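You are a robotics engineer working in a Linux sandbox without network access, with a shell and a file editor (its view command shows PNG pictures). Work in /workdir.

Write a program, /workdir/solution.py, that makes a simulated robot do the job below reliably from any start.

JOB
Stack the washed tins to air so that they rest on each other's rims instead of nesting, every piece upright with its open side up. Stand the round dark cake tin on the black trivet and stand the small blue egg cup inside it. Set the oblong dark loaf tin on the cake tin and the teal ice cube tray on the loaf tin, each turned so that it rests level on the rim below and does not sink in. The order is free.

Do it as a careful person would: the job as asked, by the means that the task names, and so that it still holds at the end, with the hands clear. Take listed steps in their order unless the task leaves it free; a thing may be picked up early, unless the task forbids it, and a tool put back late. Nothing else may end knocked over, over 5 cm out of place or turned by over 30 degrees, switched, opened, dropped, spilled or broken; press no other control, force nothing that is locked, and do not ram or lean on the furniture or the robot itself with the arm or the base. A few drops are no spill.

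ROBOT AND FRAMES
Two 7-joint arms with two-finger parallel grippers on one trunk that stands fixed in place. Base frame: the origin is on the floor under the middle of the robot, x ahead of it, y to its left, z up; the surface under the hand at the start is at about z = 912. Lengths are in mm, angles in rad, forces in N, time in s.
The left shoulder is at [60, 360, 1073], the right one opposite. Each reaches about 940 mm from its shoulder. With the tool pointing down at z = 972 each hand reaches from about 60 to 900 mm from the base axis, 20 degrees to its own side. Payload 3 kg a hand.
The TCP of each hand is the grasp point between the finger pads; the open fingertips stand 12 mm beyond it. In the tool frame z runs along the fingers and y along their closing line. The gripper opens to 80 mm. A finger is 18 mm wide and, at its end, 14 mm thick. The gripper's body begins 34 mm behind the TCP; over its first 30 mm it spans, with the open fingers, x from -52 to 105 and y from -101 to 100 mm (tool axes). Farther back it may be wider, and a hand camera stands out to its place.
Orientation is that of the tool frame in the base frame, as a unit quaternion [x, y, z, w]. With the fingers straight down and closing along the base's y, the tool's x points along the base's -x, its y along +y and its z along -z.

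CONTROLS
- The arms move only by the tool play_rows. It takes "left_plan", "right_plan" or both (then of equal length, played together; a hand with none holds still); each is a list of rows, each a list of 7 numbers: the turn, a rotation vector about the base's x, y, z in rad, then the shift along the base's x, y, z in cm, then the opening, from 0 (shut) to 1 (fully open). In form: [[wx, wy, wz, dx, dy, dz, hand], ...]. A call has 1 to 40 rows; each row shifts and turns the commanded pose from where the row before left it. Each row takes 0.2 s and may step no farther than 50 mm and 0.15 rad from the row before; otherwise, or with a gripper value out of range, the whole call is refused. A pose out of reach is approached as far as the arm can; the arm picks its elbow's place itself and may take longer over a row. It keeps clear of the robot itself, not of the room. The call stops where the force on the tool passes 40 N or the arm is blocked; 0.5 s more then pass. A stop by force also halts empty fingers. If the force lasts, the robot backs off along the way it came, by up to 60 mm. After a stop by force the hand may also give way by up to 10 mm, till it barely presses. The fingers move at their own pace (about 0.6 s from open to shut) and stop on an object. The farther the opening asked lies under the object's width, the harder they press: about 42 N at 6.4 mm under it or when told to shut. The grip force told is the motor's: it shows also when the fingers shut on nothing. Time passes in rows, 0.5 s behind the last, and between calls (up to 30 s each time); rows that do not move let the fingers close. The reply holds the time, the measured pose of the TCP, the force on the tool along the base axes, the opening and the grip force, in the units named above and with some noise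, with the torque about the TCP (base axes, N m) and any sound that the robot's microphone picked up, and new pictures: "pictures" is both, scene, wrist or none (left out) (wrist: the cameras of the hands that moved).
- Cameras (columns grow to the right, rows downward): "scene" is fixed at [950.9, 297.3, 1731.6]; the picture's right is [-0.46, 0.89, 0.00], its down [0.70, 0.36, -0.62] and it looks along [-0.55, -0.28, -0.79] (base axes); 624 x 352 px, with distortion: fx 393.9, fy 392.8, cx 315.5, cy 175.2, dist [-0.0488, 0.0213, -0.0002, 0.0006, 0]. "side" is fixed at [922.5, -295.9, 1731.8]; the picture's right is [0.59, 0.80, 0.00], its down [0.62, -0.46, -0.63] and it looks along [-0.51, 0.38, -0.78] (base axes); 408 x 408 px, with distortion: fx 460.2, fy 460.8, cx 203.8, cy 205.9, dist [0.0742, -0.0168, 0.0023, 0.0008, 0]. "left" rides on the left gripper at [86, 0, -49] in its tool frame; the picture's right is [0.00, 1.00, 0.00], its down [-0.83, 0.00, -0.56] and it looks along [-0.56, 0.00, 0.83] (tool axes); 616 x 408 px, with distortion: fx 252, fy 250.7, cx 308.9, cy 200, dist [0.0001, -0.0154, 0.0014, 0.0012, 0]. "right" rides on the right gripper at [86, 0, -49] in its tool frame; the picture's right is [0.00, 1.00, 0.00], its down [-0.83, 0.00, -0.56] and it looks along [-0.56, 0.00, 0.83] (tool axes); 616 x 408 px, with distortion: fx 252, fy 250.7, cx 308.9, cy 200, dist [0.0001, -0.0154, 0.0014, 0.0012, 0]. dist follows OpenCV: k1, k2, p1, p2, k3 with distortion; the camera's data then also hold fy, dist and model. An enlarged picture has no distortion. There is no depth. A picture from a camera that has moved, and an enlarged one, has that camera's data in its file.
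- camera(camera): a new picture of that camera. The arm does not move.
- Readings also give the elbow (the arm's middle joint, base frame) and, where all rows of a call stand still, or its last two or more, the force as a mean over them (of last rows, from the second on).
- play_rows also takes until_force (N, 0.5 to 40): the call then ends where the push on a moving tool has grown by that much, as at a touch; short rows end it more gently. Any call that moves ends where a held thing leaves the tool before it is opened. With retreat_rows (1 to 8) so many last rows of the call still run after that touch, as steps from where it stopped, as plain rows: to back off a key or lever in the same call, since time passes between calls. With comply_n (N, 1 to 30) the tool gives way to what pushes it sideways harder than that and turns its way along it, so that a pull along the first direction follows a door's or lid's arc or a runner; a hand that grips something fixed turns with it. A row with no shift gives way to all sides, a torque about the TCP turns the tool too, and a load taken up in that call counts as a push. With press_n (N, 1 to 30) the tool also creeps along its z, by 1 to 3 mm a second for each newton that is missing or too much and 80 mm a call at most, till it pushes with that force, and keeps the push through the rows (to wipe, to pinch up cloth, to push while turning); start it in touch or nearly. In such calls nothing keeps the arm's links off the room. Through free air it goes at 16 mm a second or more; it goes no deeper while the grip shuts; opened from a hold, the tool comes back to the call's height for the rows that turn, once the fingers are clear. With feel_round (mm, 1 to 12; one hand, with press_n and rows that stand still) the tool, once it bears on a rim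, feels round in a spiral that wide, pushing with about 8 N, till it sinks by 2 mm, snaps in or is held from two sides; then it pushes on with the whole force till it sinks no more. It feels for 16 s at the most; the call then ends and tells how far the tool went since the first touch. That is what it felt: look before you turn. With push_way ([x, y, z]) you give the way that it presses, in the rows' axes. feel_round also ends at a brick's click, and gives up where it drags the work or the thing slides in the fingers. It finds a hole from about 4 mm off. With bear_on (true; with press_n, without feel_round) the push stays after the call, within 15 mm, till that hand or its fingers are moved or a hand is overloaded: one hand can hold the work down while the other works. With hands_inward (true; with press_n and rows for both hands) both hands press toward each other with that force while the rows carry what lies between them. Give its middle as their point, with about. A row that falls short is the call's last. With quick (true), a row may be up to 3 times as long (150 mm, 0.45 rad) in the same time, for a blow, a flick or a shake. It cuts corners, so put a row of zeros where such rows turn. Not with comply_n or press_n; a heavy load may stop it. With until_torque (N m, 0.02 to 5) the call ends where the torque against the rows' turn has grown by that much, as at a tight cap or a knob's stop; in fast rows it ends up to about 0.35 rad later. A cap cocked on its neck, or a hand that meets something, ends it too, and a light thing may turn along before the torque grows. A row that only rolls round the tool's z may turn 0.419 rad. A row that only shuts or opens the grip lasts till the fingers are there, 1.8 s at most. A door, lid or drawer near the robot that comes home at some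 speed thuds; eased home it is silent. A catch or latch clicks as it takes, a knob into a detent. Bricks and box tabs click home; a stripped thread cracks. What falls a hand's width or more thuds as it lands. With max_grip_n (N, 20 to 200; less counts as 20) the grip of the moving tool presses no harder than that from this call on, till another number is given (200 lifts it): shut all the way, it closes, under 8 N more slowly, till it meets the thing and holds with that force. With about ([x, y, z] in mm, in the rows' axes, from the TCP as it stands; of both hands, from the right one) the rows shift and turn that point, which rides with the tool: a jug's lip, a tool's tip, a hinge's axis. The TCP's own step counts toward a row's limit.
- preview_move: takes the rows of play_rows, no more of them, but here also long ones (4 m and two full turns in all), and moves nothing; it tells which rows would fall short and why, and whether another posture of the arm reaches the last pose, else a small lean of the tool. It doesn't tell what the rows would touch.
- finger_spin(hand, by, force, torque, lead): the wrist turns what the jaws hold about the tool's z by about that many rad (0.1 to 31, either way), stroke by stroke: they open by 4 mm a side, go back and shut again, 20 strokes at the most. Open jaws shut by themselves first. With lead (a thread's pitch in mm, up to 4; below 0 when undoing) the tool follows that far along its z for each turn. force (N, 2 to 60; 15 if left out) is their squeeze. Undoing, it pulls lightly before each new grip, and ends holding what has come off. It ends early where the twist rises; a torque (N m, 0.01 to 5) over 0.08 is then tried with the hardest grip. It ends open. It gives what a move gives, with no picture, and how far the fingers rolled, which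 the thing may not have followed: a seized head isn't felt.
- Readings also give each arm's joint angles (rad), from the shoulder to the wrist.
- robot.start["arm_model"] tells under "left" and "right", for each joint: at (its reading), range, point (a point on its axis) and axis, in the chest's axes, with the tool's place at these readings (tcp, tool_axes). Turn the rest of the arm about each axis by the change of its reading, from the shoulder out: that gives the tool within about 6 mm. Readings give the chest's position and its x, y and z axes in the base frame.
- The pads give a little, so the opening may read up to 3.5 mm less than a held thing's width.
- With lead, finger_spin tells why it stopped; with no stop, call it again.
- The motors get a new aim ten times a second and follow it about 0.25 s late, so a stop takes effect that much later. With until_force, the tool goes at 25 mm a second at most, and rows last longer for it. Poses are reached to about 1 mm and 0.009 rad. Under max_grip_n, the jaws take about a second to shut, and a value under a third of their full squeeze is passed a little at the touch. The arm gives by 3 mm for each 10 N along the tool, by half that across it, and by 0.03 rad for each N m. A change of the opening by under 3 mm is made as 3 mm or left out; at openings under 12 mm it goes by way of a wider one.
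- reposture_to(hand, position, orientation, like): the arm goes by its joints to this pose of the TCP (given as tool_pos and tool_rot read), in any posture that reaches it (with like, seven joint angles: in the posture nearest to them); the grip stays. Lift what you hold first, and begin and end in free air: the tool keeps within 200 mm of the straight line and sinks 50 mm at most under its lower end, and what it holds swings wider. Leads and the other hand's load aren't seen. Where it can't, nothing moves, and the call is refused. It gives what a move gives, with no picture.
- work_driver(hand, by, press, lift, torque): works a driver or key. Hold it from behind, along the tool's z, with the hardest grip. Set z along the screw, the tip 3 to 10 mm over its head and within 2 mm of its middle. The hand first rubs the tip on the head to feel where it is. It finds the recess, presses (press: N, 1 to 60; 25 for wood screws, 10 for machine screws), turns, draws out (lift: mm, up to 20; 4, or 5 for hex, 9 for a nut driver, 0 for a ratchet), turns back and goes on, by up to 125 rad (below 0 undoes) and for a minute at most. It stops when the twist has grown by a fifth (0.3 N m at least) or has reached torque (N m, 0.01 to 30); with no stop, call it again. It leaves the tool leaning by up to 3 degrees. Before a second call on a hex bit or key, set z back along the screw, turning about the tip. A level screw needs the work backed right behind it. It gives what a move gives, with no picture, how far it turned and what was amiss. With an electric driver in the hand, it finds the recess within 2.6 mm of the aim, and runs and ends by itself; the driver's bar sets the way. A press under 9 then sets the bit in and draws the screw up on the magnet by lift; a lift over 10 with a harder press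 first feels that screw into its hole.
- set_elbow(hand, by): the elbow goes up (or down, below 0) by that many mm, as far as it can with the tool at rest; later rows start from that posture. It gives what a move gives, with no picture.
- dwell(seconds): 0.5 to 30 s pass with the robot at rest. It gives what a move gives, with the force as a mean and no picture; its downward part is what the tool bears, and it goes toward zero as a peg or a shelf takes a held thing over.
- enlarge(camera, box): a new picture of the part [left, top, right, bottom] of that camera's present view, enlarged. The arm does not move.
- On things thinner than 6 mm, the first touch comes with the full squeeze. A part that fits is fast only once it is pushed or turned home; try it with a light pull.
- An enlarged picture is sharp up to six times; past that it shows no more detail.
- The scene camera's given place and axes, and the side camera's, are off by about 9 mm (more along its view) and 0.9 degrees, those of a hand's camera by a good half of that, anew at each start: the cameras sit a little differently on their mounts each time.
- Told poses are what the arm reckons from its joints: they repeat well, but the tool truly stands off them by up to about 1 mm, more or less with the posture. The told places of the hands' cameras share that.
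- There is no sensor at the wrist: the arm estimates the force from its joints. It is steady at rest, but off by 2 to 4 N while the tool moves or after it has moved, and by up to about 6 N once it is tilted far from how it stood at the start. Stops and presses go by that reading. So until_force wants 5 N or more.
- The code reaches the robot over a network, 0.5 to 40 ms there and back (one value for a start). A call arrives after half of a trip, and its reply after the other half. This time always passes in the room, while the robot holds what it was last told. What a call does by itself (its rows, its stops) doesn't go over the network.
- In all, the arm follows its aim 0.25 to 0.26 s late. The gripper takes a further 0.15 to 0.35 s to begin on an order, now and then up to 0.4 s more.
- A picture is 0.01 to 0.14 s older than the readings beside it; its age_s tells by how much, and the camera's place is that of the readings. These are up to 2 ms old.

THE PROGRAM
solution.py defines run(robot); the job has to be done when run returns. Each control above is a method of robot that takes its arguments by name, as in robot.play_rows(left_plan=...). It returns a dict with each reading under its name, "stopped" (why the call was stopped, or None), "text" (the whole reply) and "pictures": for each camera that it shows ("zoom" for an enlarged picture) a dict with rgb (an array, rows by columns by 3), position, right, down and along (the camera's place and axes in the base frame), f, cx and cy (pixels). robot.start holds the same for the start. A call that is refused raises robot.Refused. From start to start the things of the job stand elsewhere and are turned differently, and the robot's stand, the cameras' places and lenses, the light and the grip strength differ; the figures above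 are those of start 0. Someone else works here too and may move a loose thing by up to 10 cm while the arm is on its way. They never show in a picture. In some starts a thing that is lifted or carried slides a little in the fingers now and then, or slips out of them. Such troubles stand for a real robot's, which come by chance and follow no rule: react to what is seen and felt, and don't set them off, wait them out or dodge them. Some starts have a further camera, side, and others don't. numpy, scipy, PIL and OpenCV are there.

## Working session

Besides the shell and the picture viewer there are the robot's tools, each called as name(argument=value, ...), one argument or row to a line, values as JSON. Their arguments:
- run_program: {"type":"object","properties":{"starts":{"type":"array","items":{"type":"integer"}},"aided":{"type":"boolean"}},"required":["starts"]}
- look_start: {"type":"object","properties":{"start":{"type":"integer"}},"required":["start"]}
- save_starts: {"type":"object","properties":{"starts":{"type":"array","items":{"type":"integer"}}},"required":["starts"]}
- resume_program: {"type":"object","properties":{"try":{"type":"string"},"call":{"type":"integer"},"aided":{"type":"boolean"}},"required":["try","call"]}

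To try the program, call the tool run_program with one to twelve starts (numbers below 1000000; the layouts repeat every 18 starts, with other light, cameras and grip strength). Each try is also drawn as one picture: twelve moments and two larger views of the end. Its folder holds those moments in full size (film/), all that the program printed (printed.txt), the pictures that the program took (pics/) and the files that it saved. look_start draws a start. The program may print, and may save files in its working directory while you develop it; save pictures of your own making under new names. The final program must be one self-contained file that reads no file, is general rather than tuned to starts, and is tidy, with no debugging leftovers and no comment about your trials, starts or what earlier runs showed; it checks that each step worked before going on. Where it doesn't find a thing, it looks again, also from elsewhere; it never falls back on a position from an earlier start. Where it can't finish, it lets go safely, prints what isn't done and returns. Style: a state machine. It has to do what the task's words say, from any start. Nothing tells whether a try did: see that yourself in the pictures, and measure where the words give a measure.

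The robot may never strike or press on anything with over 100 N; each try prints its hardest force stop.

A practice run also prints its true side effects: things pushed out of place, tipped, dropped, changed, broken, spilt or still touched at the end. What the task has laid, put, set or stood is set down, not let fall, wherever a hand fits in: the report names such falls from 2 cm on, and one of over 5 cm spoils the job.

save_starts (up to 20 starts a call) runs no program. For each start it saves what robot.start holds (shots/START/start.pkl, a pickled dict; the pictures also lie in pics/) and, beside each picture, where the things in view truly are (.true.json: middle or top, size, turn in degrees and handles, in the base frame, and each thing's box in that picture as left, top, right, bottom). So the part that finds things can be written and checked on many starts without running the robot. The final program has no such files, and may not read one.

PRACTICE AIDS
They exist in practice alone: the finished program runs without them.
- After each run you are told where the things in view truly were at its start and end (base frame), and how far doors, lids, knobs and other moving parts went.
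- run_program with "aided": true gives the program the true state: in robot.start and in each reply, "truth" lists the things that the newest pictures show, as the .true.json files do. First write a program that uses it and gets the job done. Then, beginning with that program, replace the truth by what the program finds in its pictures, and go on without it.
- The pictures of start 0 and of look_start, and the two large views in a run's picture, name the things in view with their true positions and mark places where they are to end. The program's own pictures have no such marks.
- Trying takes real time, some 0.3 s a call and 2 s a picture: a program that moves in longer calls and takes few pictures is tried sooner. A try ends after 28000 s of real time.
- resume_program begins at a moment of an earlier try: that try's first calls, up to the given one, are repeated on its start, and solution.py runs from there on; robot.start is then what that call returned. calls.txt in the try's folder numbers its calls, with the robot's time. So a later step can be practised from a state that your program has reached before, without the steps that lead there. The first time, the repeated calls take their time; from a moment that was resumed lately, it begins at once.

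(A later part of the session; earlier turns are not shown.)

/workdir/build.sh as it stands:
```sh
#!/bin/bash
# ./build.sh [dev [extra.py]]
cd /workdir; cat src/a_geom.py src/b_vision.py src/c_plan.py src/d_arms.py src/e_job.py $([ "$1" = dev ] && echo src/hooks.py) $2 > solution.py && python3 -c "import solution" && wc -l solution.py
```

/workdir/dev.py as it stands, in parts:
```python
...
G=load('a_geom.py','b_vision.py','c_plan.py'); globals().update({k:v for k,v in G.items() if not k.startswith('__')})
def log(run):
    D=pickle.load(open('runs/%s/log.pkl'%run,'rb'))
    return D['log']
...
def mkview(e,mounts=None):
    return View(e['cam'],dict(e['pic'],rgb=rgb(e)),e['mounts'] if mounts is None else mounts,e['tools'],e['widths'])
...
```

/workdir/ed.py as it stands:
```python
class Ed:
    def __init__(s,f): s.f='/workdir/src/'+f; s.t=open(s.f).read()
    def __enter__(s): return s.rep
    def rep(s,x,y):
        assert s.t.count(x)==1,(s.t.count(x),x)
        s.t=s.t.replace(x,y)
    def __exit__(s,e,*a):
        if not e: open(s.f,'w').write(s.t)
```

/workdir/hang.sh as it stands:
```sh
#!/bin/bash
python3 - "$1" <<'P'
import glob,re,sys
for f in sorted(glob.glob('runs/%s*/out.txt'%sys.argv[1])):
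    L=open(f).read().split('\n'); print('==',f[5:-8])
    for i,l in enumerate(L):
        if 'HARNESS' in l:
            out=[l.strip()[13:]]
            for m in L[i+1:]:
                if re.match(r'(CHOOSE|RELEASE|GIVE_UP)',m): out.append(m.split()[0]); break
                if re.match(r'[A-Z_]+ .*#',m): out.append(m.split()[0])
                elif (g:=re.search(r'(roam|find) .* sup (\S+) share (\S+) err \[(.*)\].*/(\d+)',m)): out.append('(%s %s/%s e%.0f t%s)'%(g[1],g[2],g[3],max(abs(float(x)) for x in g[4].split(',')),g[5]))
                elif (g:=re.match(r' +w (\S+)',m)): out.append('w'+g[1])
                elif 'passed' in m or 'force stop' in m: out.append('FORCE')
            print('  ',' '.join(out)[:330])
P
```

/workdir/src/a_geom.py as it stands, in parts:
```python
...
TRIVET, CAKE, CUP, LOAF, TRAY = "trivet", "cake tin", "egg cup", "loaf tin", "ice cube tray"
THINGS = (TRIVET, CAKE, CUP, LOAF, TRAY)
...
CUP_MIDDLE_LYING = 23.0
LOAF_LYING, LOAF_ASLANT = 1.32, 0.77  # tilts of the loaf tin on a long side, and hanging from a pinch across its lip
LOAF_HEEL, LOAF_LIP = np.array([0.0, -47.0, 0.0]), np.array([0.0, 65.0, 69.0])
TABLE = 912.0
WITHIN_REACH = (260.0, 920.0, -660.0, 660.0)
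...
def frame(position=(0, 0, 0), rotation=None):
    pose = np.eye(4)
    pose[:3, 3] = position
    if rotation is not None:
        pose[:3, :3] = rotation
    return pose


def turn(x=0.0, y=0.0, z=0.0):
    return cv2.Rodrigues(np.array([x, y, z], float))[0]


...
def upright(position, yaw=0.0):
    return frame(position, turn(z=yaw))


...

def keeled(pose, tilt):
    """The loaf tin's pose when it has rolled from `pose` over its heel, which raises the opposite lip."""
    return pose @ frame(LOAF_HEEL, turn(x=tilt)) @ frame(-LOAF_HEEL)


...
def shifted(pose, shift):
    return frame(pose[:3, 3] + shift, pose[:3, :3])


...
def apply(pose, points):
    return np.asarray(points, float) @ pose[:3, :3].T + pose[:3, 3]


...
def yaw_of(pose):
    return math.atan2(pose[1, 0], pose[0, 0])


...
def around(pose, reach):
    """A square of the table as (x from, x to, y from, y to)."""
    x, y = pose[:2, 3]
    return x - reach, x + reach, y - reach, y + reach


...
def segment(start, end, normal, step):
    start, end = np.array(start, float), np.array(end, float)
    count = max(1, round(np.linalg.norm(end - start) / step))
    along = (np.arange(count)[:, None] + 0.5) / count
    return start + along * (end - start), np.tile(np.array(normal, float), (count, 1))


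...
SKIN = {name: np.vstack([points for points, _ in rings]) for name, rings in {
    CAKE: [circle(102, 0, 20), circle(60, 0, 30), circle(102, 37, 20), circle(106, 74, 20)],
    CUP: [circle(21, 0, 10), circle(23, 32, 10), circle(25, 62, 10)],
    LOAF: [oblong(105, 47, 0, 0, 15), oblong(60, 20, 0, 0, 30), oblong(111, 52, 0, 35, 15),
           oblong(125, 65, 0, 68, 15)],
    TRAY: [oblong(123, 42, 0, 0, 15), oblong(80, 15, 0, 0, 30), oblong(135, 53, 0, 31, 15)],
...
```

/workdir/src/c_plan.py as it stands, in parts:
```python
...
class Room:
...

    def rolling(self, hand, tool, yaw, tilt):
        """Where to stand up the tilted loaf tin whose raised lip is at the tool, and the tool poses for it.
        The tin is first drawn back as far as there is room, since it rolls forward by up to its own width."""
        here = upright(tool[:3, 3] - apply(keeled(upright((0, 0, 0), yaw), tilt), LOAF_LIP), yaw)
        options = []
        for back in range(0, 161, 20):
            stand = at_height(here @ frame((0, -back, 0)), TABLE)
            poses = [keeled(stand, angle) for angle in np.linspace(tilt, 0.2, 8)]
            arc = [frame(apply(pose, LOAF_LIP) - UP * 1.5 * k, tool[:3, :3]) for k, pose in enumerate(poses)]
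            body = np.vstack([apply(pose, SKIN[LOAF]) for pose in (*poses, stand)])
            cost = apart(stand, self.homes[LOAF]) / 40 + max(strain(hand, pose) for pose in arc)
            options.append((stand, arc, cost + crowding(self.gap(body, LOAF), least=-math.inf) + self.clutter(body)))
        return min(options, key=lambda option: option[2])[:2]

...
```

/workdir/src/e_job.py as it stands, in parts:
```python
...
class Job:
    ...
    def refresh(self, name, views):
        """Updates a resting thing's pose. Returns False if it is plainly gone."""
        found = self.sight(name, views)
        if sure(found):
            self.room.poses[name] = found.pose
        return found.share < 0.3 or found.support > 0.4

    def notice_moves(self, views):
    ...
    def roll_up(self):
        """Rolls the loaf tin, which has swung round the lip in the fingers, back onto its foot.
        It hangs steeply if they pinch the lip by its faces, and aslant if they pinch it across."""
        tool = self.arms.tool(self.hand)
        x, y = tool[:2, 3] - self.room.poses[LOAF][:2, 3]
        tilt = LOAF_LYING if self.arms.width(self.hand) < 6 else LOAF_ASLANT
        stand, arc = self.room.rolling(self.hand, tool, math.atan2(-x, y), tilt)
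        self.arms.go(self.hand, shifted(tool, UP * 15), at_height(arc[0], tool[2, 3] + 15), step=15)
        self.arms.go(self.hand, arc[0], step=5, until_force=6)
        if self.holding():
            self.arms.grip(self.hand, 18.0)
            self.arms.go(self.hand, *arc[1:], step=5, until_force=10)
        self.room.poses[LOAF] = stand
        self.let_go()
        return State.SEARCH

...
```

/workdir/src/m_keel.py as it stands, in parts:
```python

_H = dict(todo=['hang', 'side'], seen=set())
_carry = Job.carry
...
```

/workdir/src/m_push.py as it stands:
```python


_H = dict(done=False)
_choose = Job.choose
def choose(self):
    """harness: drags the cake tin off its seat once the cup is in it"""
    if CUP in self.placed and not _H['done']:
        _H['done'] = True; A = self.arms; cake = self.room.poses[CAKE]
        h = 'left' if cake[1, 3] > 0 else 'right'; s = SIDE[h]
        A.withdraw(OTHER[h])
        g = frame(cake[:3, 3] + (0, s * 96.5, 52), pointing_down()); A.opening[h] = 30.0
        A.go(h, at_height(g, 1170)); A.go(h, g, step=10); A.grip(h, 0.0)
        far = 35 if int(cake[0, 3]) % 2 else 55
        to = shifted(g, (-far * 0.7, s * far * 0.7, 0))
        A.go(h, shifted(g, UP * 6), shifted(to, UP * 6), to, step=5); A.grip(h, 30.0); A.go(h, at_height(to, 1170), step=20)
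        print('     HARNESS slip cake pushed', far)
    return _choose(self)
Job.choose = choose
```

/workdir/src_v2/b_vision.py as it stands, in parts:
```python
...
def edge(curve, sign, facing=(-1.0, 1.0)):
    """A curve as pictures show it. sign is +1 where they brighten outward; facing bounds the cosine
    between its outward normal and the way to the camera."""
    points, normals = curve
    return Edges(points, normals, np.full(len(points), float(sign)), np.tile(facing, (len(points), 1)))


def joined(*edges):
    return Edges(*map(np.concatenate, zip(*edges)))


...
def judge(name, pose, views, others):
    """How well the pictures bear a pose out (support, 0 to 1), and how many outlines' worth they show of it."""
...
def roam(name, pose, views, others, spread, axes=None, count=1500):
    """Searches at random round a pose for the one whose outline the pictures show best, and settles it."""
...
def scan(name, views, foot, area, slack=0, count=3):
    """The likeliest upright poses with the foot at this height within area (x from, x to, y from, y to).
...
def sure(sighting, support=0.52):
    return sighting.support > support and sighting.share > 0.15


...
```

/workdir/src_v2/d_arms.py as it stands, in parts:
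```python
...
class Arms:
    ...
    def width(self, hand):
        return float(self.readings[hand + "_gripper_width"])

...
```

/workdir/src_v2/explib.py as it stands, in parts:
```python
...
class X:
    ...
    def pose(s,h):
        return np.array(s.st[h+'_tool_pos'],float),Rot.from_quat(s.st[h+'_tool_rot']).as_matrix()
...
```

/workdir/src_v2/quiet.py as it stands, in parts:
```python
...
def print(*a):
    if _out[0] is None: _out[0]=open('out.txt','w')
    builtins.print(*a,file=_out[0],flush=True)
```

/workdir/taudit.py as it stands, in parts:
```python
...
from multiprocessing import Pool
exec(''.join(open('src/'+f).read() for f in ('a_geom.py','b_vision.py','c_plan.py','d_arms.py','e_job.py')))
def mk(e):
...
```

View /workdir/v/m.png

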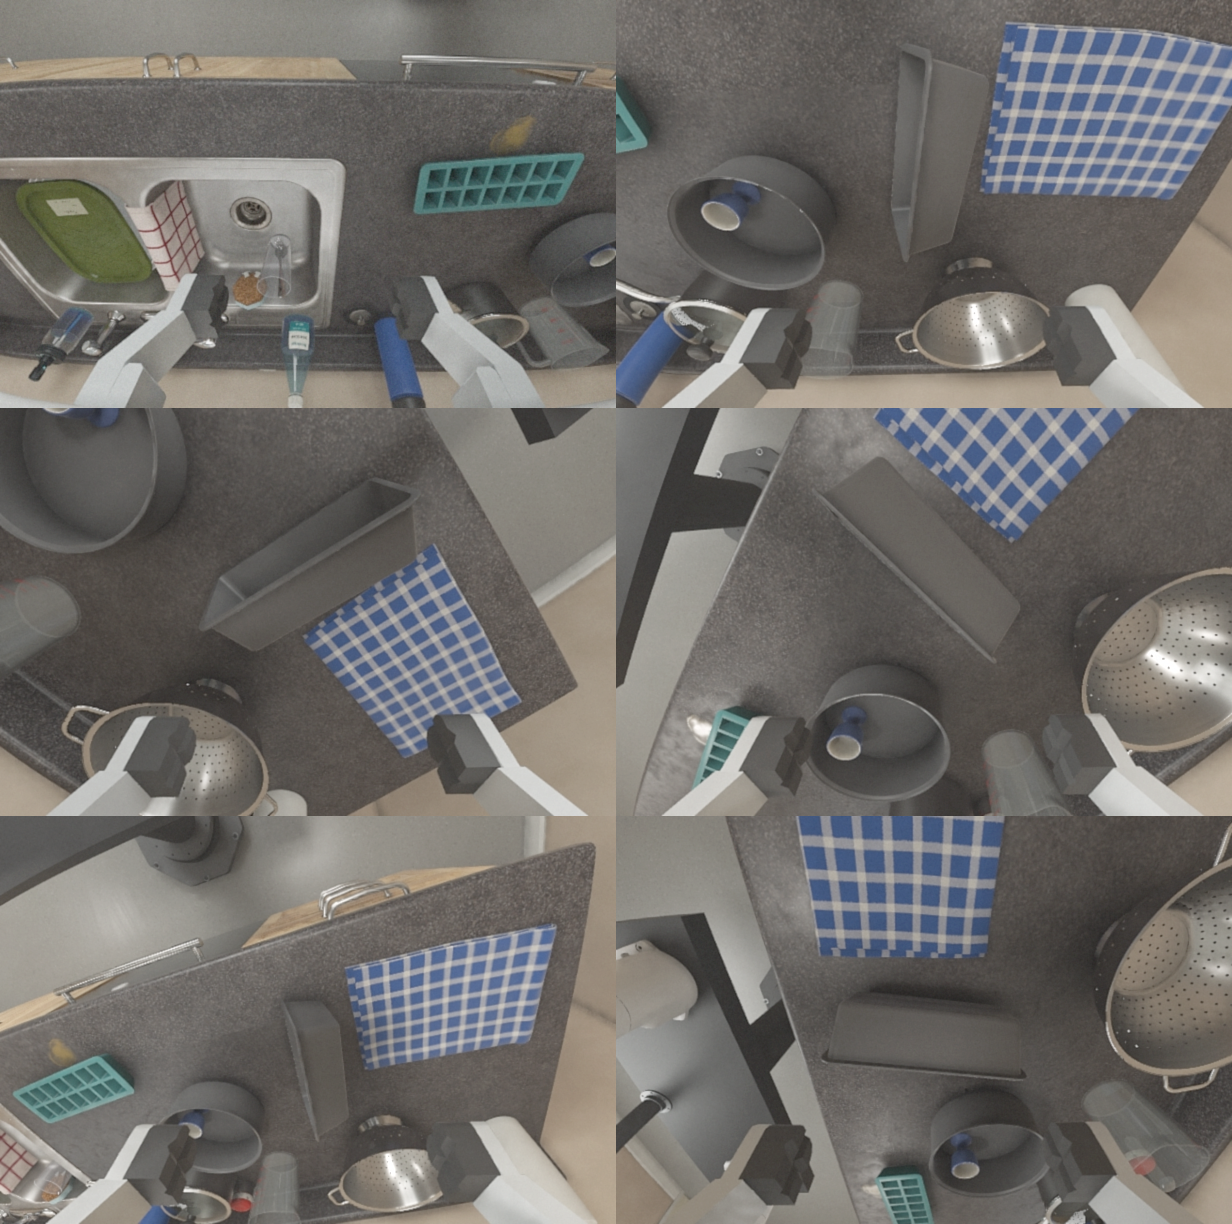

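```bash
cd /workdir && python3 - <<'E'
from ed import Ed
with Ed('e_job.py') as rep:
    rep('''        """Rolls the loaf tin, which has swung round the lip in the fingers, back onto its foot.
        It hangs steeply if they pinch the lip by its faces, and aslant if they pinch it across."""
''','''        """Rolls the loaf tin, which has swung round the lip in the fingers, back onto its foot."""
''')
    rep('''        tilt = LOAF_LYING if self.arms.width(self.hand) < 6 else LOAF_ASLANT
''','')
    rep('math.atan2(-x, y), tilt)','math.atan2(-x, y))')
with Ed('a_geom.py') as rep:
    rep('''LOAF_LYING, LOAF_ASLANT = 1.32, 0.77  # tilts of the loaf tin on a long side, and hanging from a pinch across its lip
''','''LOAF_LYING = 1.32  # tilt of the loaf tin on a long side
''')
    rep('def keeled(pose, tilt):','def keeled(pose, tilt=LOAF_LYING):')
with Ed('c_plan.py') as rep:
    rep('def rolling(self, hand, tool, yaw, tilt):','def rolling(self, hand, tool, yaw):')
    rep('Where to stand up the tilted loaf tin whose','Where to stand up the loaf tin whose')
    rep('keeled(upright((0, 0, 0), yaw), tilt)','keeled(upright((0, 0, 0), yaw))')
    rep('poses = [keeled(stand, angle) for angle in np.linspace(tilt, 0.2, 8)]','poses = [keeled(stand, tilt) for tilt in np.linspace(LOAF_LYING, 0.2, 8)]')
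    rep('''            body = np.vstack([apply(pose, SKIN[LOAF]) for pose in (*poses, stand)])
''','''            aslant = shifted(poses[4], arc[0][:3, 3] - apply(poses[4], LOAF_LIP))  # it may hang less steeply
            body = np.vstack([apply(pose, SKIN[LOAF]) for pose in (*poses, stand, aslant)])
''')
E
grep -c "" src/c_plan.py; for n in "cake tin" "egg cup" "loaf tin" "ice cube tray"; do echo -n "$n: "; grep -l "The $n slipped" runs/0{06,12,16,17}*/out.txt runs/0{18,20}*/printed.txt 2>/dev/null | tr '\n' ' '; echo; done; ls runs/020_start118/pics | tail -24 | tr '\n' ' '; cat replay100.py | head -30
```

```text
255
cake tin: runs/020_start115/printed.txt 
egg cup: runs/006_start16/out.txt runs/020_start123/printed.txt 
loaf tin: 
ice cube tray: runs/006_start8/out.txt runs/012_start42/out.txt runs/016_start51/out.txt runs/016_start55/out.txt runs/017_start64/out.txt runs/017_start67/out.txt runs/017_start69/out.txt runs/018_start104/printed.txt runs/020_start122/printed.txt 
122_left.json 122_left.png 123_right.json 123_right.png 125_left.json 125_left.png 126_right.json 126_right.png 128_left.json 128_left.png 129_right.json 129_right.png 132_left.json 132_left.png 133_right.json 133_right.png 135_left.json 135_left.png 136_right.json 136_right.png 138_left.json 138_left.png 139_right.json 139_right.png import pickle, json, sys, numpy as np, importlib
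from PIL import Image
S=importlib.import_module(sys.argv[1] if len(sys.argv)>1 else 'solution_clean_v1')
globals().update({k:v for k,v in vars(S).items() if not k.startswith('__')})
L=pickle.load(open('runs/019_start100/log.pkl','rb'))['log']
mounts=L[-1]['mounts']
cam={}
for e in L:
    p=e['pic']; cam[e['cam']]=inverse(e['tools'][e['cam']])@frame(p['position'],np.c_[p['right'],p['down'],p['along']])
def pic(n):
    d=json.load(open(f'runs/018_start100/pics/{n}.json')); d['rgb']=np.array(Image.open(f'runs/018_start100/pics/{n}.png').convert('RGB')); return d
def pair(k,w=47):
    P={'left':pic(f'{k-1:03d}_left'),'right':pic(f'{k:03d}_right')}
    tools={h:frame(p['position'],np.c_[p['right'],p['down'],p['along']])@inverse(cam[h]) for h,p in P.items()}
    return [View(h,P[h],mounts,tools,{'left':80,'right':w}) for h in HANDS],tools['right']
others={TRIVET:upright((740,100,912),0),CAKE:upright((740,100,930),0)}
if __name__=='__main__':
    v,t=pair(53,80); s=locate(CUP,v,others,TABLE,(500,620,-450,-330)); print(s.support,s.pose[:3,3])
    taken=inverse(t)@s.pose; print('taken',taken[:3,3])
    for k in (57,63,69,72,76,80,84,87,92,95):
        v,t=pair(k)
        for lab,sp in (('now',IN_HAND[CUP]),('wide',np.array([6,2.5,14,.06,.12,.01]))):
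            f=roam(CUP,t@taken,v,others,sp,t); h=inverse(t)@turned_like(CUP,f.pose,t@taken); d=h@inverse(taken)
            print(k,lab,'sup %.2f share %.2f'%(f.support,f.share),np.round(d[:3,3],1),np.round(np.degrees(turn_vector(d[:3,:3])),1),'foot',np.round(f.pose[:3,3],1),'depth %.1f'%(HEIGHT[CUP]-apply(inverse(h),FINGERTIP)[2]),end=' | ')
        print()
```

```bash
cd /workdir && cat > tside.py <<'E'
from dev import *
import dev
F='flank'
def flank():
    sides=[((-98,47,1),(98,47,1),(0,1,0),-0.6),((-115,65,70),(115,65,70),(0,-1,0),-0.8)]+[((s*106,48,6),(s*116,56,60),(s,-0.2*0,0),-0.6) for s in (-1,1)]
    K=keeled(np.eye(4))
    return joined(*[edge(segment(apply(K,a),apply(K,b),n,7),sg) for a,b,n,sg in sides])
G['EDGES'][F]=flank(); G['HEIGHT'][F]=95.0; G['SPAN'][F]=144.0; G['THINGS']=(*THINGS,F)
SP=np.array([14.,14.,1.,.01,.01,.08])
def locate_flank(views,others,area):
    poses=[p@frame(rotation=turn(z=a)) for p in scan(F,views,TABLE,area,3,3) for a in (0,math.pi)]
    return sorted((roam(F,p,views,others,SP,count=600) for p in poses),key=evidence)[::-1]
if __name__=='__main__':
    print(np.round(G['EDGES'][F].points[[0,30,62,70]]), apply(keeled(np.eye(4)),[0,0,35]))
    L=log('029_start136')
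    for sel in ([0,1],[0,1,2],[0,1,2,3],[0,2],[0,3],list(range(4,10)),list(range(10,16))):
        es=[e for e in L if e['step']>=37]; es=[es[i] for i in sel]
        views=[mkview(e) for e in es]; others={n:p for n,p in es[0]['poses'].items() if n!=LOAF}
        t=time.time(); R=locate_flank(views,others,around(es[0]['poses'][LOAF],200) if sel[0]==0 else WITHIN_REACH)
        print(sel,'%.1fs'%(time.time()-t),[(round(s.support,2),round(s.share,2),np.round(apply(s.pose@keeled(np.eye(4)),[0,0,35])-es[-1]['truth'][LOAF]['centre']).tolist(),round(math.degrees(yaw_of(s.pose)))) for s in R[:3]])
E
python3 tside.py
```

```text
[[ -94.  -25.   91.]
 [ -98.  -87.  126.]
 [-108.  -39.   97.]
 [ 108.  -39.   97.]] [  0.         -69.24078228  54.21575051]
[0, 1] 0.8s [(np.float64(0.58), np.float64(0.87), [-103.0, 174.0, -1.0], 86), (np.float64(0.52), np.float64(0.84), [-80.0, 191.0, -1.0], 85), (np.float64(0.48), np.float64(1.0), [-82.0, 172.0, -1.0], 85)]
[0, 1, 2] 1.7s [(np.float64(0.52), np.float64(1.71), [-17.0, 172.0, -0.0], 86), (np.float64(0.51), np.float64(1.68), [-16.0, 185.0, -0.0], 86), (np.float64(0.51), np.float64(1.68), [-16.0, 185.0, -0.0], 86)]
[0, 1, 2, 3] 1.9s [(np.float64(0.53), np.float64(2.38), [32.0, 168.0, -1.0], 85), (np.float64(0.52), np.float64(2.3), [33.0, 181.0, -1.0], 85), (np.float64(0.49), np.float64(1.83), [-123.0, 195.0, -1.0], -95)]
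[0, 2] 0.8s [(np.float64(0.75), np.float64(0.87), [32.0, 152.0, -1.0], 86), (np.float64(0.75), np.float64(0.83), [34.0, 168.0, -1.0], 86), (np.float64(0.75), np.float64(0.83), [34.0, 168.0, -1.0], 86)]
[0, 3] 1.4s [(np.float64(0.73), np.float64(0.48), [32.0, 185.0, -1.0], 86), (np.float64(0.73), np.float64(0.44), [33.0, 196.0, -1.0], 86), (np.float64(0.73), np.float64(0.44), [33.0, 196.0, -1.0], 86)]
[4, 5, 6, 7, 8, 9] 3.2s [(np.float64(0.48), np.float64(0.91), [-266.0, -975.0, -1.0], 90), (np.float64(0.47), np.float64(0.86), [-265.0, 251.0, -1.0], 89), (np.float64(0.46), np.float64(0.77), [-265.0, 263.0, -1.0], 89)]
[10, 11, 12, 13, 14, 15] 4.0s [(np.float64(0.48), np.float64(1.77), [-251.0, -317.0, -1.0], 90), (np.float64(0.45), np.float64(1.88), [-251.0, -260.0, -1.0], 89), (np.float64(0.43), np.float64(1.95), [-251.0, -246.0, -1.0], 89)]
```

```bash
cd /workdir && cat > tside2.py <<'E'
from tside import *
L=log('029_start136'); es=[e for e in L if e['step']>=37]; t=es[-1]['truth'][LOAF]
yaw=math.radians(171)+math.pi
true=upright(np.array(t['centre'])-turn(z=yaw+math.pi)@apply(keeled(np.eye(4)),[0,0,35]),yaw+math.pi); 
ims=[]
for y in (yaw,yaw+math.pi):
    true=upright(np.array(t['centre'])-turn(z=y)@apply(keeled(np.eye(4)),[0,0,35]),y); true[2,3]=TABLE
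    print([ (round((s:=roam(F,true,[mkview(e)],{},SP*0.3,count=300)).support,2),round(s.share,1),round(judge(LOAF,s.pose@keeled(np.eye(4)),[mkview(e)],{}).support,2)) for e in es if e['cam']=='left'])
E
python3 tside2.py | sed 's/np.float64//g'
```

```text
[((0.7), (1.0), (0.32)), ((0.64), (1.0), (0.27)), ((0.63), (1.0), 0.0), ((0.53), (1.0), 0.0), ((0.68), (1.0), 0.0), ((0.53), (1.0), (0.17)), ((0.51), (1.0), (0.24)), ((0.63), (1.0), 0.0), ((0.48), (1.0), (0.13))]
[((0.39), (1.0), 0.0), ((0.4), (1.0), 0.0), ((0.17), (1.0), (0.16)), ((0.32), (1.0), (0.01)), ((0.34), (1.0), (0.15)), ((0.24), (1.0), 0.0), ((0.26), (1.0), 0.0), ((0.34), (1.0), (0.14)), ((0.28), (1.0), 0.0)]
```

```bash
cd /workdir && sed -i "s/todo=\['hang', 'side'\]/todo=['hang']/" src/m_keel.py && ./build.sh dev src/m_keel.py
```

```text
1637 solution.py
```

run_program(
  starts=[136,133,131],
  aided=true,
)

```text
start 136: the program ran to its end; ended at 331 s after 222 calls; force stops 0; side effects: none; picture: runs/030_start136/film.png
truly, at the start (base frame, mm): cake tin middle [530.0, 100.0, 949.0], turned 0.0 degrees; trivet middle [740.0, 100.0, 921.0], turned -90.0 degrees; egg cup middle [559.0, -387.0, 943.0], turned -159.0 degrees; loaf tin middle [632.0, 316.0, 947.0], turned 170.0 degrees; ice cube tray middle [574.0, -173.0, 928.0], turned -84.0 degrees; saucepan lid middle [953.0, -66.0, 1027.0], turned -130.0 degrees
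truly, at the end (base frame, mm): cake tin middle [737.0, 90.0, 967.0], turned 1.0 degrees; trivet middle [740.0, 100.0, 921.0], turned -90.0 degrees; egg cup middle [699.0, 59.0, 965.0], turned -90.0 degrees; loaf tin middle [739.0, 90.0, 1040.0], turned 80.0 degrees; ice cube tray middle [738.0, 89.0, 1091.0], turned -10.0 degrees
truly, parts that move: top left unit drawer slides from 0 (shut) to 600 (open) mm: 0 at the start, 0 to 0 on the way, 0 at the end; dial turns from 0 (shut) to 355 (open) degrees: 0 at the start, 0 to 0 on the way, 0 at the end; dishwasher program dial turns from 0 (shut) to 240 (open) degrees: 0 at the start, 0 to 0 on the way, 0 at the end

start 133: the program ran to its end; ended at 297 s after 195 calls; force stops 0; side effects: none; picture: runs/030_start133/film.png
truly, at the start (base frame, mm): cake tin middle [480.0, 100.0, 949.0], turned 0.0 degrees; trivet middle [690.0, 100.0, 921.0], turned -90.0 degrees; egg cup middle [576.0, -255.0, 943.0], turned 107.0 degrees; loaf tin middle [550.0, 320.0, 947.0], turned 0.0 degrees; ice cube tray middle [516.0, -99.0, 928.0], turned 3.0 degrees; tea towel middle [568.0, 600.0, 915.0], its own corners [[443.0, 442.0, 913.0], [448.0, 443.0, 915.0], [447.0, 450.0, 916.0], [448.0, 454.0, 918.0]], 26% lying open; saucepan lid middle [903.0, -66.0, 1027.0], turned -130.0 degrees
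truly, at the end (base frame, mm): cake tin middle [689.0, 98.0, 967.0], turned -4.0 degrees; trivet middle [690.0, 100.0, 921.0], turned -90.0 degrees; egg cup middle [652.0, 73.0, 965.0], turned 135.0 degrees; loaf tin middle [689.0, 94.0, 1040.0], turned -14.0 degrees; ice cube tray middle [688.0, 94.0, 1091.0], turned 75.0 degrees
truly, parts that move: dial turns from 0 (shut) to 355 (open) degrees: 0 at the start, 0 to 0 on the way, 0 at the end

start 131: the program ran to its end; ended at 335 s after 216 calls; force stops 0; side effects: none; picture: runs/030_start131/film.png
truly, at the start (base frame, mm): cake tin middle [530.0, 0.0, 949.0], turned 0.0 degrees; trivet middle [740.0, 0.0, 921.0], turned -90.0 degrees; egg cup middle [780.0, -466.0, 943.0], turned 20.0 degrees; loaf tin middle [600.0, 220.0, 947.0], turned 0.0 degrees; ice cube tray middle [534.0, -200.0, 928.0], turned 12.0 degrees
truly, at the end (base frame, mm): cake tin middle [740.0, -8.0, 967.0], turned 4.0 degrees; trivet middle [740.0, 0.0, 921.0], turned -90.0 degrees; egg cup middle [715.0, -23.0, 965.0], turned 20.0 degrees; loaf tin middle [741.0, -9.0, 1040.0], turned 106.0 degrees; ice cube tray middle [741.0, -10.0, 1091.0], turned 17.0 degrees
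truly, parts that move: top left unit drawer slides from 0 (shut) to 600 (open) mm: 0 at the start, 0 to 0 on the way, 0 at the end; dial turns from 0 (shut) to 355 (open) degrees: 0 at the start, 0 to 0 on the way, 0 at the end; dishwasher program dial turns from 0 (shut) to 240 (open) degrees: 0 at the start, 0 to 0 on the way, 0 at the end
```

```bash
cd /workdir && ./hang.sh 030; sed -n '1,/^CHOOSE cake.*\|^APPROACH egg/p' runs/030_start131/out.txt | head -0; sed -n '1,/^APPROACH egg/p' runs/030_start131/out.txt | cut -c1-150; grep MOVED runs/030_start13*/out.txt | cut -c1-170
```

```text
== 030_start131
   hang grasp [ -0. -52.  48.] CARRY (roam 0.33/0.77 e58 t42) (roam 0.34/0.82 e48 t42) (roam 0.37/0.84 e30 t42) w8.9 PUT_BACK w8.9 PARK w8.9 ROLL_UP SEARCH (find 0.83/1.98 e2 t0) CHOOSE
== 030_start133
   hang grasp [ 0. 52. 48.] CARRY (roam 0.40/0.87 e28 t29) (roam 0.41/0.87 e28 t29) (roam 0.41/0.88 e28 t29) w9.9 PUT_BACK w9.9 PARK SEARCH (find 0.76/1.00 e0 t0) CHOOSE
== 030_start136
   hang grasp [ -0. -52.  48.] CARRY (roam 0.37/0.75 e69 t41) (roam 0.36/0.84 e26 t41) (roam 0.33/0.86 e34 t41) w9.2 PUT_BACK w9.2 PARK w9.2 ROLL_UP SEARCH (find 0.84/1.00 e0 t0) CHOOSE
SURVEY None #1 t 0.0
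     find egg cup sup 0.69 share 4.46 err [0.0, -2.4, 0.1] yaw 0.0 tilt 0.0/0
     trivet [740.  -2. 912.] err [0.2, -1.8, -0.2] yaw -0.1 tilt 0.2/0
     cake tin [530.  -1. 912.] err [0.3, -0.9, 0.0] yaw 0.0 tilt 0.2/0
     egg cup [ 780. -468.  912.] err [-0.3, -2.2, 0.1] yaw 0.0 tilt 0.0/0
     loaf tin [600. 219. 912.] err [0.1, -0.9, -0.1] yaw -0.0 tilt 0.2/0
     ice cube tray [ 534. -202.  912.] err [-0.1, -1.7, -0.3] yaw -0.3 tilt 0.0/0
     cpu 29
CHOOSE None #2 t 12.6
     cake tin right cost 0.6 g [ -0. -96.  52.] gc 0.0 at [523. -97. 963.] to [708. -93. 982.] twist -1.38 -1.52 stretch 454 623
APPROACH cake tin #3 t 12.6
     !! MOVED cake tin [530.0, 0.0, 949.0] -> [542.0, 28.0, 949.0] yaw 0.0 0.0 tilt 0 (in work: cake tin)
     sight cake tin sup 0.70 share 1.24 err [-0.3, -0.8, -0.3] yaw 0.0 tilt 0.0/0
SEARCH cake tin #4 t 52.9
     find cake tin sup 0.73 share 1.99 err [0.0, -0.9, 0.3] yaw 0.0 tilt 0.0/0
CHOOSE cake tin #5 t 59.3
     cake tin left cost 0.6 g [-68.  68.  52.] gc 0.0 at [474.  96. 964.] to [673.  67. 982.] twist -1.01 -1.13 stretch 415 602
APPROACH cake tin #6 t 59.3
     sight cake tin sup 0.72 share 1.24 err [-0.4, -0.9, -1.2] yaw 0.0 tilt 0.1/0
GRASP cake tin #7 t 72.5
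     w 3.0 slide [-0.2, 0.2, 1.0] [-0.0, -0.2, -0.2] F [-1.1, -0.1, 0.2]
LIFT cake tin #8 t 78.6
     roam cake tin sup 0.80 share 0.69 err [-0.3, -0.2, -2.0] yaw 0.0 tilt 2.0/2
     roam cake tin sup 0.80 share 0.70 err [0.4, 0.5, -3.2] yaw 0.0 tilt 1.7/2
     roam cake tin sup 0.80 share 0.70 err [1.1, 1.1, -4.4] yaw 0.0 tilt 1.4/2
     w 3.3 slide [7.4, 1.0, 3.6] [1.2, 0.5, -0.2] F [-0.3, 0.8, -4.7]
CARRY cake tin #9 t 79.7
     roam cake tin sup 0.79 share 0.71 err [0.1, -0.1, -3.2] yaw 0.0 tilt 0.5/1
     roam cake tin sup 0.79 share 0.71 err [0.8, 0.7, -4.6] yaw 0.0 tilt 0.1/1
     roam cake tin sup 0.78 share 0.72 err [1.7, 1.6, -6.2] yaw 0.0 tilt 0.5/1
     w 3.3 slide [7.9, 1.0, 4.6] [1.7, 0.6, -0.2] F [0.4, 0.8, -4.8]
CARRY cake tin #10 t 82.6
     roam cake tin sup 0.80 share 0.69 err [-0.0, -0.6, -2.5] yaw 0.0 tilt 0.2/1
     roam cake tin sup 0.80 share 0.70 err [0.6, -0.1, -3.6] yaw 0.0 tilt 0.3/1
     roam cake tin sup 0.79 share 0.70 err [1.7, 0.9, -5.3] yaw 0.0 tilt 0.8/1
     w 3.3 slide [7.1, 1.2, 3.8] [1.7, 0.4, -0.2] F [-1.6, 0.2, -3.9]
CARRY cake tin #11 t 86.1
     roam cake tin sup 0.80 share 0.69 err [0.3, -0.3, -2.5] yaw 0.0 tilt 1.0/1
     roam cake tin sup 0.80 share 0.69 err [1.2, 0.8, -4.1] yaw 0.0 tilt 0.6/1
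     roam cake tin sup 0.79 share 0.69 err [2.0, 1.4, -5.5] yaw 0.0 tilt 0.1/1
     w 3.3 slide [7.7, 1.0, 3.2] [2.2, 0.2, -0.2] F [-0.9, -1.2, -5.5]
CARRY cake tin #12 t 89.5
     w 3.6 slide [7.7, 1.0, 3.2] [2.2, 0.2, -0.2] F [0.0, -0.9, -4.8]
ALIGN cake tin #13 t 91.1
     roam cake tin sup 0.79 share 0.68 err [-0.3, -0.9, -2.2] yaw 0.0 tilt 0.9/2
     roam cake tin sup 0.79 share 0.68 err [0.6, 0.1, -3.5] yaw 0.0 tilt 0.6/2
     roam cake tin sup 0.79 share 0.68 err [1.7, 1.3, -5.2] yaw 0.0 tilt 0.2/2
     sight trivet sup 0.54 share 0.17 err [-1.9, -4.1, -0.2] yaw -0.1 tilt 0.2/0
     w 3.6 slide [7.6, 0.8, 4.3] [1.9, 0.3, -0.2] F [-0.4, 1.3, -6.2]
SET_DOWN cake tin #14 t 94.1
     move {'left': [0.3, -0.0, 6.9]} SHORT stopped in row 10 (left hand): the force on the tool changed by as much as was asked; the commanded  
     roam cake tin sup 0.80 share 0.68 err [-0.3, -1.2, -1.2] yaw 0.0 tilt 0.6/1
     roam cake tin sup 0.80 share 0.69 err [1.1, 0.1, -3.3] yaw 0.0 tilt 1.2/1
     roam cake tin sup 0.80 share 0.69 err [2.3, 1.2, -5.2] yaw 0.0 tilt 1.7/1
     w 3.3 slide [6.5, 1.0, 2.6] [1.4, 0.4, -0.2] F [-0.9, -0.2, -2.6]
RELEASE cake tin #15 t 96.7
INSPECT cake tin #16 t 105.2
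     roam cake tin sup 0.82 share 2.00 err [-0.7, -0.6, -0.6] yaw 0.0 tilt 0.3/0
     sight cake tin sup 0.81 share 2.00 err [-0.8, -0.9, -0.3] yaw 0.0 tilt 0.0/0
CHOOSE cake tin #17 t 105.2
     egg cup right cost 3.1 g [ 0.  0. 47.] gc 0.0 at [ 780. -468.  959.] to [712. -24. 980.] twist 0.14 -0.48 stretch 646 655
APPROACH egg cup #18 t 105.2
runs/030_start131/out.txt:     !! MOVED cake tin [530.0, 0.0, 949.0] -> [542.0, 28.0, 949.0] yaw 0.0 0.0 tilt 0 (in work: cake tin)
runs/030_start131/out.txt:     !! MOVED loaf tin [600.0, 190.0, 1019.0] -> [600.0, 157.0, 947.0] yaw 0.0 1.0 tilt 0 (in work: loaf tin)
runs/030_start133/out.txt:     !! MOVED loaf tin [550.0, 337.0, 1033.0] -> [551.0, 358.0, 947.0] yaw 0.0 0.0 tilt 0 (in work: loaf tin)
runs/030_start136/out.txt:     !! MOVED cake tin [530.0, 100.0, 949.0] -> [544.0, 146.0, 949.0] yaw 0.0 0.0 tilt 0 (in work: cake tin)
runs/030_start136/out.txt:     !! MOVED cake tin [737.0, 96.0, 967.0] -> [737.0, 90.0, 967.0] yaw 0.0 1.0 tilt 0 (in work: loaf tin)
runs/030_start136/out.txt:     !! MOVED egg cup [699.0, 66.0, 965.0] -> [699.0, 59.0, 965.0] yaw -91.0 -90.0 tilt 0 (in work: loaf tin)
runs/030_start136/out.txt:     !! MOVED loaf tin [636.0, 346.0, 1020.0] -> [637.0, 339.0, 947.0] yaw 171.0 170.0 tilt 0 (in work: loaf tin)
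```

```bash
cd /workdir && python3 - <<'E'
from ed import Ed
with Ed('e_job.py') as rep:
    rep('''        if sure(found):
            self.room.poses[name] = found.pose
        return found.share < 0.3 or found.support > 0.4
''','''        if sure(found) and found.share > 0.3:
            self.room.poses[name] = found.pose
        return found.share < 0.3 or found.support > 0.4
''')
E
./build.sh dev src/m_push.py
```

```text
1629 solution.py
```

run_program(
  starts=[130,132,134,135],
  aided=true,
)

```text
start 130: the program ran to its end; ended at 440 s after 277 calls; force stops 0; side effects: none; picture: runs/031_start130/film.png
truly, at the start (base frame, mm): cake tin middle [530.0, 50.0, 949.0], turned 0.0 degrees; trivet middle [740.0, 50.0, 921.0], turned -90.0 degrees; egg cup middle [532.0, -247.0, 943.0], turned 3.0 degrees; loaf tin middle [528.0, 273.0, 947.0], turned -178.0 degrees; ice cube tray middle [580.0, -140.0, 928.0], turned 0.0 degrees; saucepan lid middle [953.0, -116.0, 1027.0], turned -130.0 degrees; saucepan middle [900.0, -180.0, 961.0], turned -130.0 degrees; tea towel middle [618.0, 550.0, 915.0], its own corners [[493.0, 392.0, 913.0], [498.0, 393.0, 915.0], [497.0, 400.0, 916.0], [498.0, 404.0, 918.0]], 26% lying open
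truly, at the end (base frame, mm): cake tin middle [739.0, 49.0, 967.0], turned -1.0 degrees; trivet middle [740.0, 50.0, 921.0], turned -90.0 degrees; egg cup middle [726.0, 55.0, 965.0], turned -23.0 degrees; loaf tin middle [739.0, 45.0, 1040.0], turned -149.0 degrees; ice cube tray middle [738.0, 47.0, 1091.0], turned -58.0 degrees
truly, parts that move: top left unit drawer slides from 0 (shut) to 600 (open) mm: 0 at the start, 0 to 0 on the way, 0 at the end; dial turns from 0 (shut) to 355 (open) degrees: 0 at the start, 0 to 0 on the way, 0 at the end; second left unit drawer slides from 0 (shut) to 600 (open) mm: 0 at the start, 0 to 0 on the way, 0 at the end

start 132: the program ran to its end; ended at 442 s after 294 calls; force stops 0; side effects: none; picture: runs/031_start132/film.png
truly, at the start (base frame, mm): cake tin middle [530.0, 100.0, 949.0], turned 0.0 degrees; trivet middle [740.0, 100.0, 921.0], turned -90.0 degrees; egg cup middle [467.0, -329.0, 943.0], turned -71.0 degrees; loaf tin middle [631.0, 323.0, 947.0], turned 158.0 degrees; ice cube tray middle [580.0, -90.0, 928.0], turned 0.0 degrees; tea towel middle [618.0, 600.0, 915.0], its own corners [[493.0, 442.0, 913.0], [498.0, 443.0, 915.0], [497.0, 450.0, 916.0], [498.0, 454.0, 918.0]], 26% lying open
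truly, at the end (base frame, mm): cake tin middle [741.0, 98.0, 967.0], turned 22.0 degrees; trivet middle [740.0, 100.0, 921.0], turned -90.0 degrees; egg cup middle [730.0, 108.0, 965.0], turned -2.0 degrees; loaf tin middle [741.0, 95.0, 1040.0], turned 25.0 degrees; ice cube tray middle [740.0, 96.0, 1091.0], turned -64.0 degrees
truly, parts that move: top left unit drawer slides from 0 (shut) to 600 (open) mm: 0 at the start, 0 to 0 on the way, 0 at the end; dial turns from 0 (shut) to 355 (open) degrees: 0 at the start, 0 to 0 on the way, 0 at the end

start 134: the program ran to its end; ended at 443 s after 292 calls; force stops 0; side effects: none; picture: runs/031_start134/film.png
truly, at the start (base frame, mm): cake tin middle [530.0, 50.0, 949.0], turned 0.0 degrees; trivet middle [740.0, 50.0, 921.0], turned -90.0 degrees; egg cup middle [649.0, -415.0, 943.0], turned -70.0 degrees; loaf tin middle [600.0, 270.0, 947.0], turned 0.0 degrees; ice cube tray middle [532.0, -267.0, 928.0], turned -94.0 degrees; tea towel middle [618.0, 550.0, 915.0], its own corners [[493.0, 392.0, 913.0], [498.0, 393.0, 915.0], [497.0, 400.0, 916.0], [498.0, 404.0, 918.0]], 26% lying open; colander middle [940.0, 380.0, 974.0], turned -80.0 degrees; flask cup middle [1050.0, -320.0, 1144.0], turned -90.0 degrees; saucepan lid middle [953.0, -116.0, 1027.0], turned -130.0 degrees
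truly, at the end (base frame, mm): cake tin middle [739.0, 48.0, 967.0], turned 1.0 degrees; trivet middle [740.0, 50.0, 921.0], turned -90.0 degrees; egg cup middle [727.0, 59.0, 965.0], turned -38.0 degrees; loaf tin middle [737.0, 45.0, 1040.0], turned -150.0 degrees; ice cube tray middle [737.0, 46.0, 1091.0], turned -60.0 degrees
truly, parts that move: top left unit drawer slides from 0 (shut) to 600 (open) mm: 0 at the start, 0 to 0 on the way, 0 at the end; dial turns from 0 (shut) to 355 (open) degrees: 0 at the start, 0 to 0 on the way, 0 at the end; second left unit drawer slides from 0 (shut) to 600 (open) mm: 0 at the start, 0 to 0 on the way, 0 at the end; dishwasher program dial turns from 0 (shut) to 240 (open) degrees: 0 at the start, 0 to 0 on the way, 0 at the end

start 135: the program ran to its end; ended at 428 s after 267 calls; force stops 0; side effects: none; picture: runs/031_start135/film.png
truly, at the start (base frame, mm): cake tin middle [514.0, 28.0, 949.0], turned -178.0 degrees; trivet middle [740.0, 0.0, 921.0], turned -90.0 degrees; egg cup middle [557.0, -296.0, 943.0], turned -123.0 degrees; loaf tin middle [550.0, 223.0, 947.0], turned 2.0 degrees; ice cube tray middle [580.0, -190.0, 928.0], turned 0.0 degrees; saucepan lid middle [953.0, -166.0, 1027.0], turned -130.0 degrees; saucepan middle [900.0, -230.0, 961.0], turned -130.0 degrees; tea towel middle [618.0, 500.0, 915.0], its own corners [[493.0, 342.0, 913.0], [498.0, 343.0, 915.0], [497.0, 350.0, 916.0], [498.0, 354.0, 918.0]], 26% lying open; colander middle [940.0, 330.0, 974.0], turned -80.0 degrees; flask cup middle [1050.0, -370.0, 1144.0], turned -90.0 degrees; vacuum flask middle [1050.0, -370.0, 1038.0], turned -90.0 degrees
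truly, at the end (base frame, mm): cake tin middle [740.0, -1.0, 967.0], turned -180.0 degrees; trivet middle [740.0, 0.0, 921.0], turned -90.0 degrees; egg cup middle [702.0, -26.0, 965.0], turned -123.0 degrees; loaf tin middle [740.0, 1.0, 1040.0], turned -58.0 degrees; ice cube tray middle [740.0, 0.0, 1091.0], turned 33.0 degrees
truly, parts that move: dial turns from 0 (shut) to 355 (open) degrees: 0 at the start, 0 to 0 on the way, 0 at the end; top left unit drawer slides from 0 (shut) to 600 (open) mm: 0 at the start, 0 to 0 on the way, 0 at the end; second left unit drawer slides from 0 (shut) to 600 (open) mm: 0 at the start, 0 to 0 on the way, 0 at the end; dishwasher program dial turns from 0 (shut) to 240 (open) degrees: 0 at the start, 0 to 0 on the way, 0 at the end
```

```bash
cd /workdir && for s in 130 135; do grep -E "^[A-Z_]+ .*#|HARNESS" runs/031_start$s/out.txt | awk '{printf "%s ", ($1=="HARNESS"? "<<"$NF">>" : substr($1,1,4)"/"substr($2,1,1))}' | sed 's/CARR\/. \(CARR\/. \)*/CARR* /g'; echo; done; cp -r src src_v3a; ./build.sh dev; cat digest.py
```

```text
SURV/N CHOO/N APPR/c GRAS/c LIFT/c CARR* ALIG/c SET_/c RELE/c INSP/c CHOO/c APPR/e GRAS/e LIFT/e CARR* ALIG/e SET_/e RELE/e INSP/e <<55>> CHOO/e APPR/l GRAS/l LIFT/l CARR* ALIG/l PUT_/l PARK/l SEAR/l CHOO/l APPR/c GRAS/c LIFT/c CARR* ALIG/c SET_/c RELE/c INSP/c CHOO/c SURV/e CHOO/e APPR/e GRAS/e LIFT/e CARR* ALIG/e SET_/e RELE/e INSP/e CHOO/e APPR/l GRAS/l LIFT/l CARR* ALIG/l SET_/l RELE/l INSP/l CHOO/l APPR/i GRAS/i LIFT/i CARR* SEAR/i CHOO/i APPR/i GRAS/i LIFT/i CARR* ALIG/i SET_/i RELE/i INSP/i CHOO/i 
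SURV/N CHOO/N APPR/c SEAR/c CHOO/c APPR/c GRAS/c LIFT/c CARR* ALIG/c SET_/c RELE/c INSP/c CHOO/c APPR/e GRAS/e LIFT/e CARR* ALIG/e SET_/e RELE/e INSP/e <<35>> CHOO/e APPR/l GRAS/l LIFT/l CARR* ALIG/l PUT_/l PARK/l SEAR/l CHOO/l APPR/c GRAS/c LIFT/c CARR* ALIG/c SET_/c RELE/c INSP/c CHOO/c SURV/e CHOO/e APPR/e GRAS/e LIFT/e CARR* ALIG/e SET_/e RELE/e INSP/e CHOO/e APPR/l GRAS/l LIFT/l CARR* ALIG/l SET_/l RELE/l INSP/l CHOO/l APPR/i GRAS/i LIFT/i CARR* ALIG/i SET_/i RELE/i INSP/i CHOO/i 
1611 solution.py
import sys,glob,re
for f in sorted(glob.glob('runs/%s*/out.txt'%sys.argv[1]),key=lambda f:int(re.findall(r'start(\d+)',f)[0])):
    print('==',f[5:-8]); head=''; shown=False
    for l in open(f):
        l=l.rstrip()
        if re.match(r'[A-Z_]+ ',l) and '#' in l:
            head=re.sub(r' t [\d.]+','',l); shown=False
            if l.startswith(('PUT_BACK','GIVE_UP')) or (l.startswith('SURVEY') and '#1 ' not in l): print('  ',head); shown=True
            continue
        odd='MOVED' in l or 'NOT' in l or (not l.startswith(' ') and 'in place' not in l) or 'Traceback' in l
        if 'move {' in l and not (head.startswith('SET_DOWN') and 'as much as was asked' in l): odd=True
        if 'move {' in l and head.startswith('SET_DOWN') and 'as much as was asked' in l:
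            z=float(re.findall(r'(-?[\d.]+)\]',l)[0]); odd=not 2<z<15; l=l[:50]
        m=re.search(r'sup ([\d.]+) share ([\d.]+) err \[(.*)\] yaw (\S+) tilt ([\d.]+)/(\d+)',l)
        if m:
            e=max(abs(float(x)) for x in m[3].split(',')); s=float(m[1]); sh=float(m[2])
            if head.startswith('SEARCH'): odd=(s>0.45)!=(e<6) or (e<6 and s<0.6)
            elif e>float(sys.argv[2]) or s<float(sys.argv[3]) or sh<0.16 or abs(float(m[5])-float(m[6]))>3.5: odd=True
        m=re.search(r'slide \[(.*?)\] \[(.*?)\]',l)
        if m and head.startswith(('ALIGN','LIFT')) and (abs(float(m[1].split(',')[2]))>9): odd=True; l=l.split(' F ')[0]
        if odd: print('  ',head if not shown else ' '*len(head),'|',re.sub(r'; the commanded.*|: the force on the tool changed.*',' (force)',l.strip())[:150]); shown=True
```

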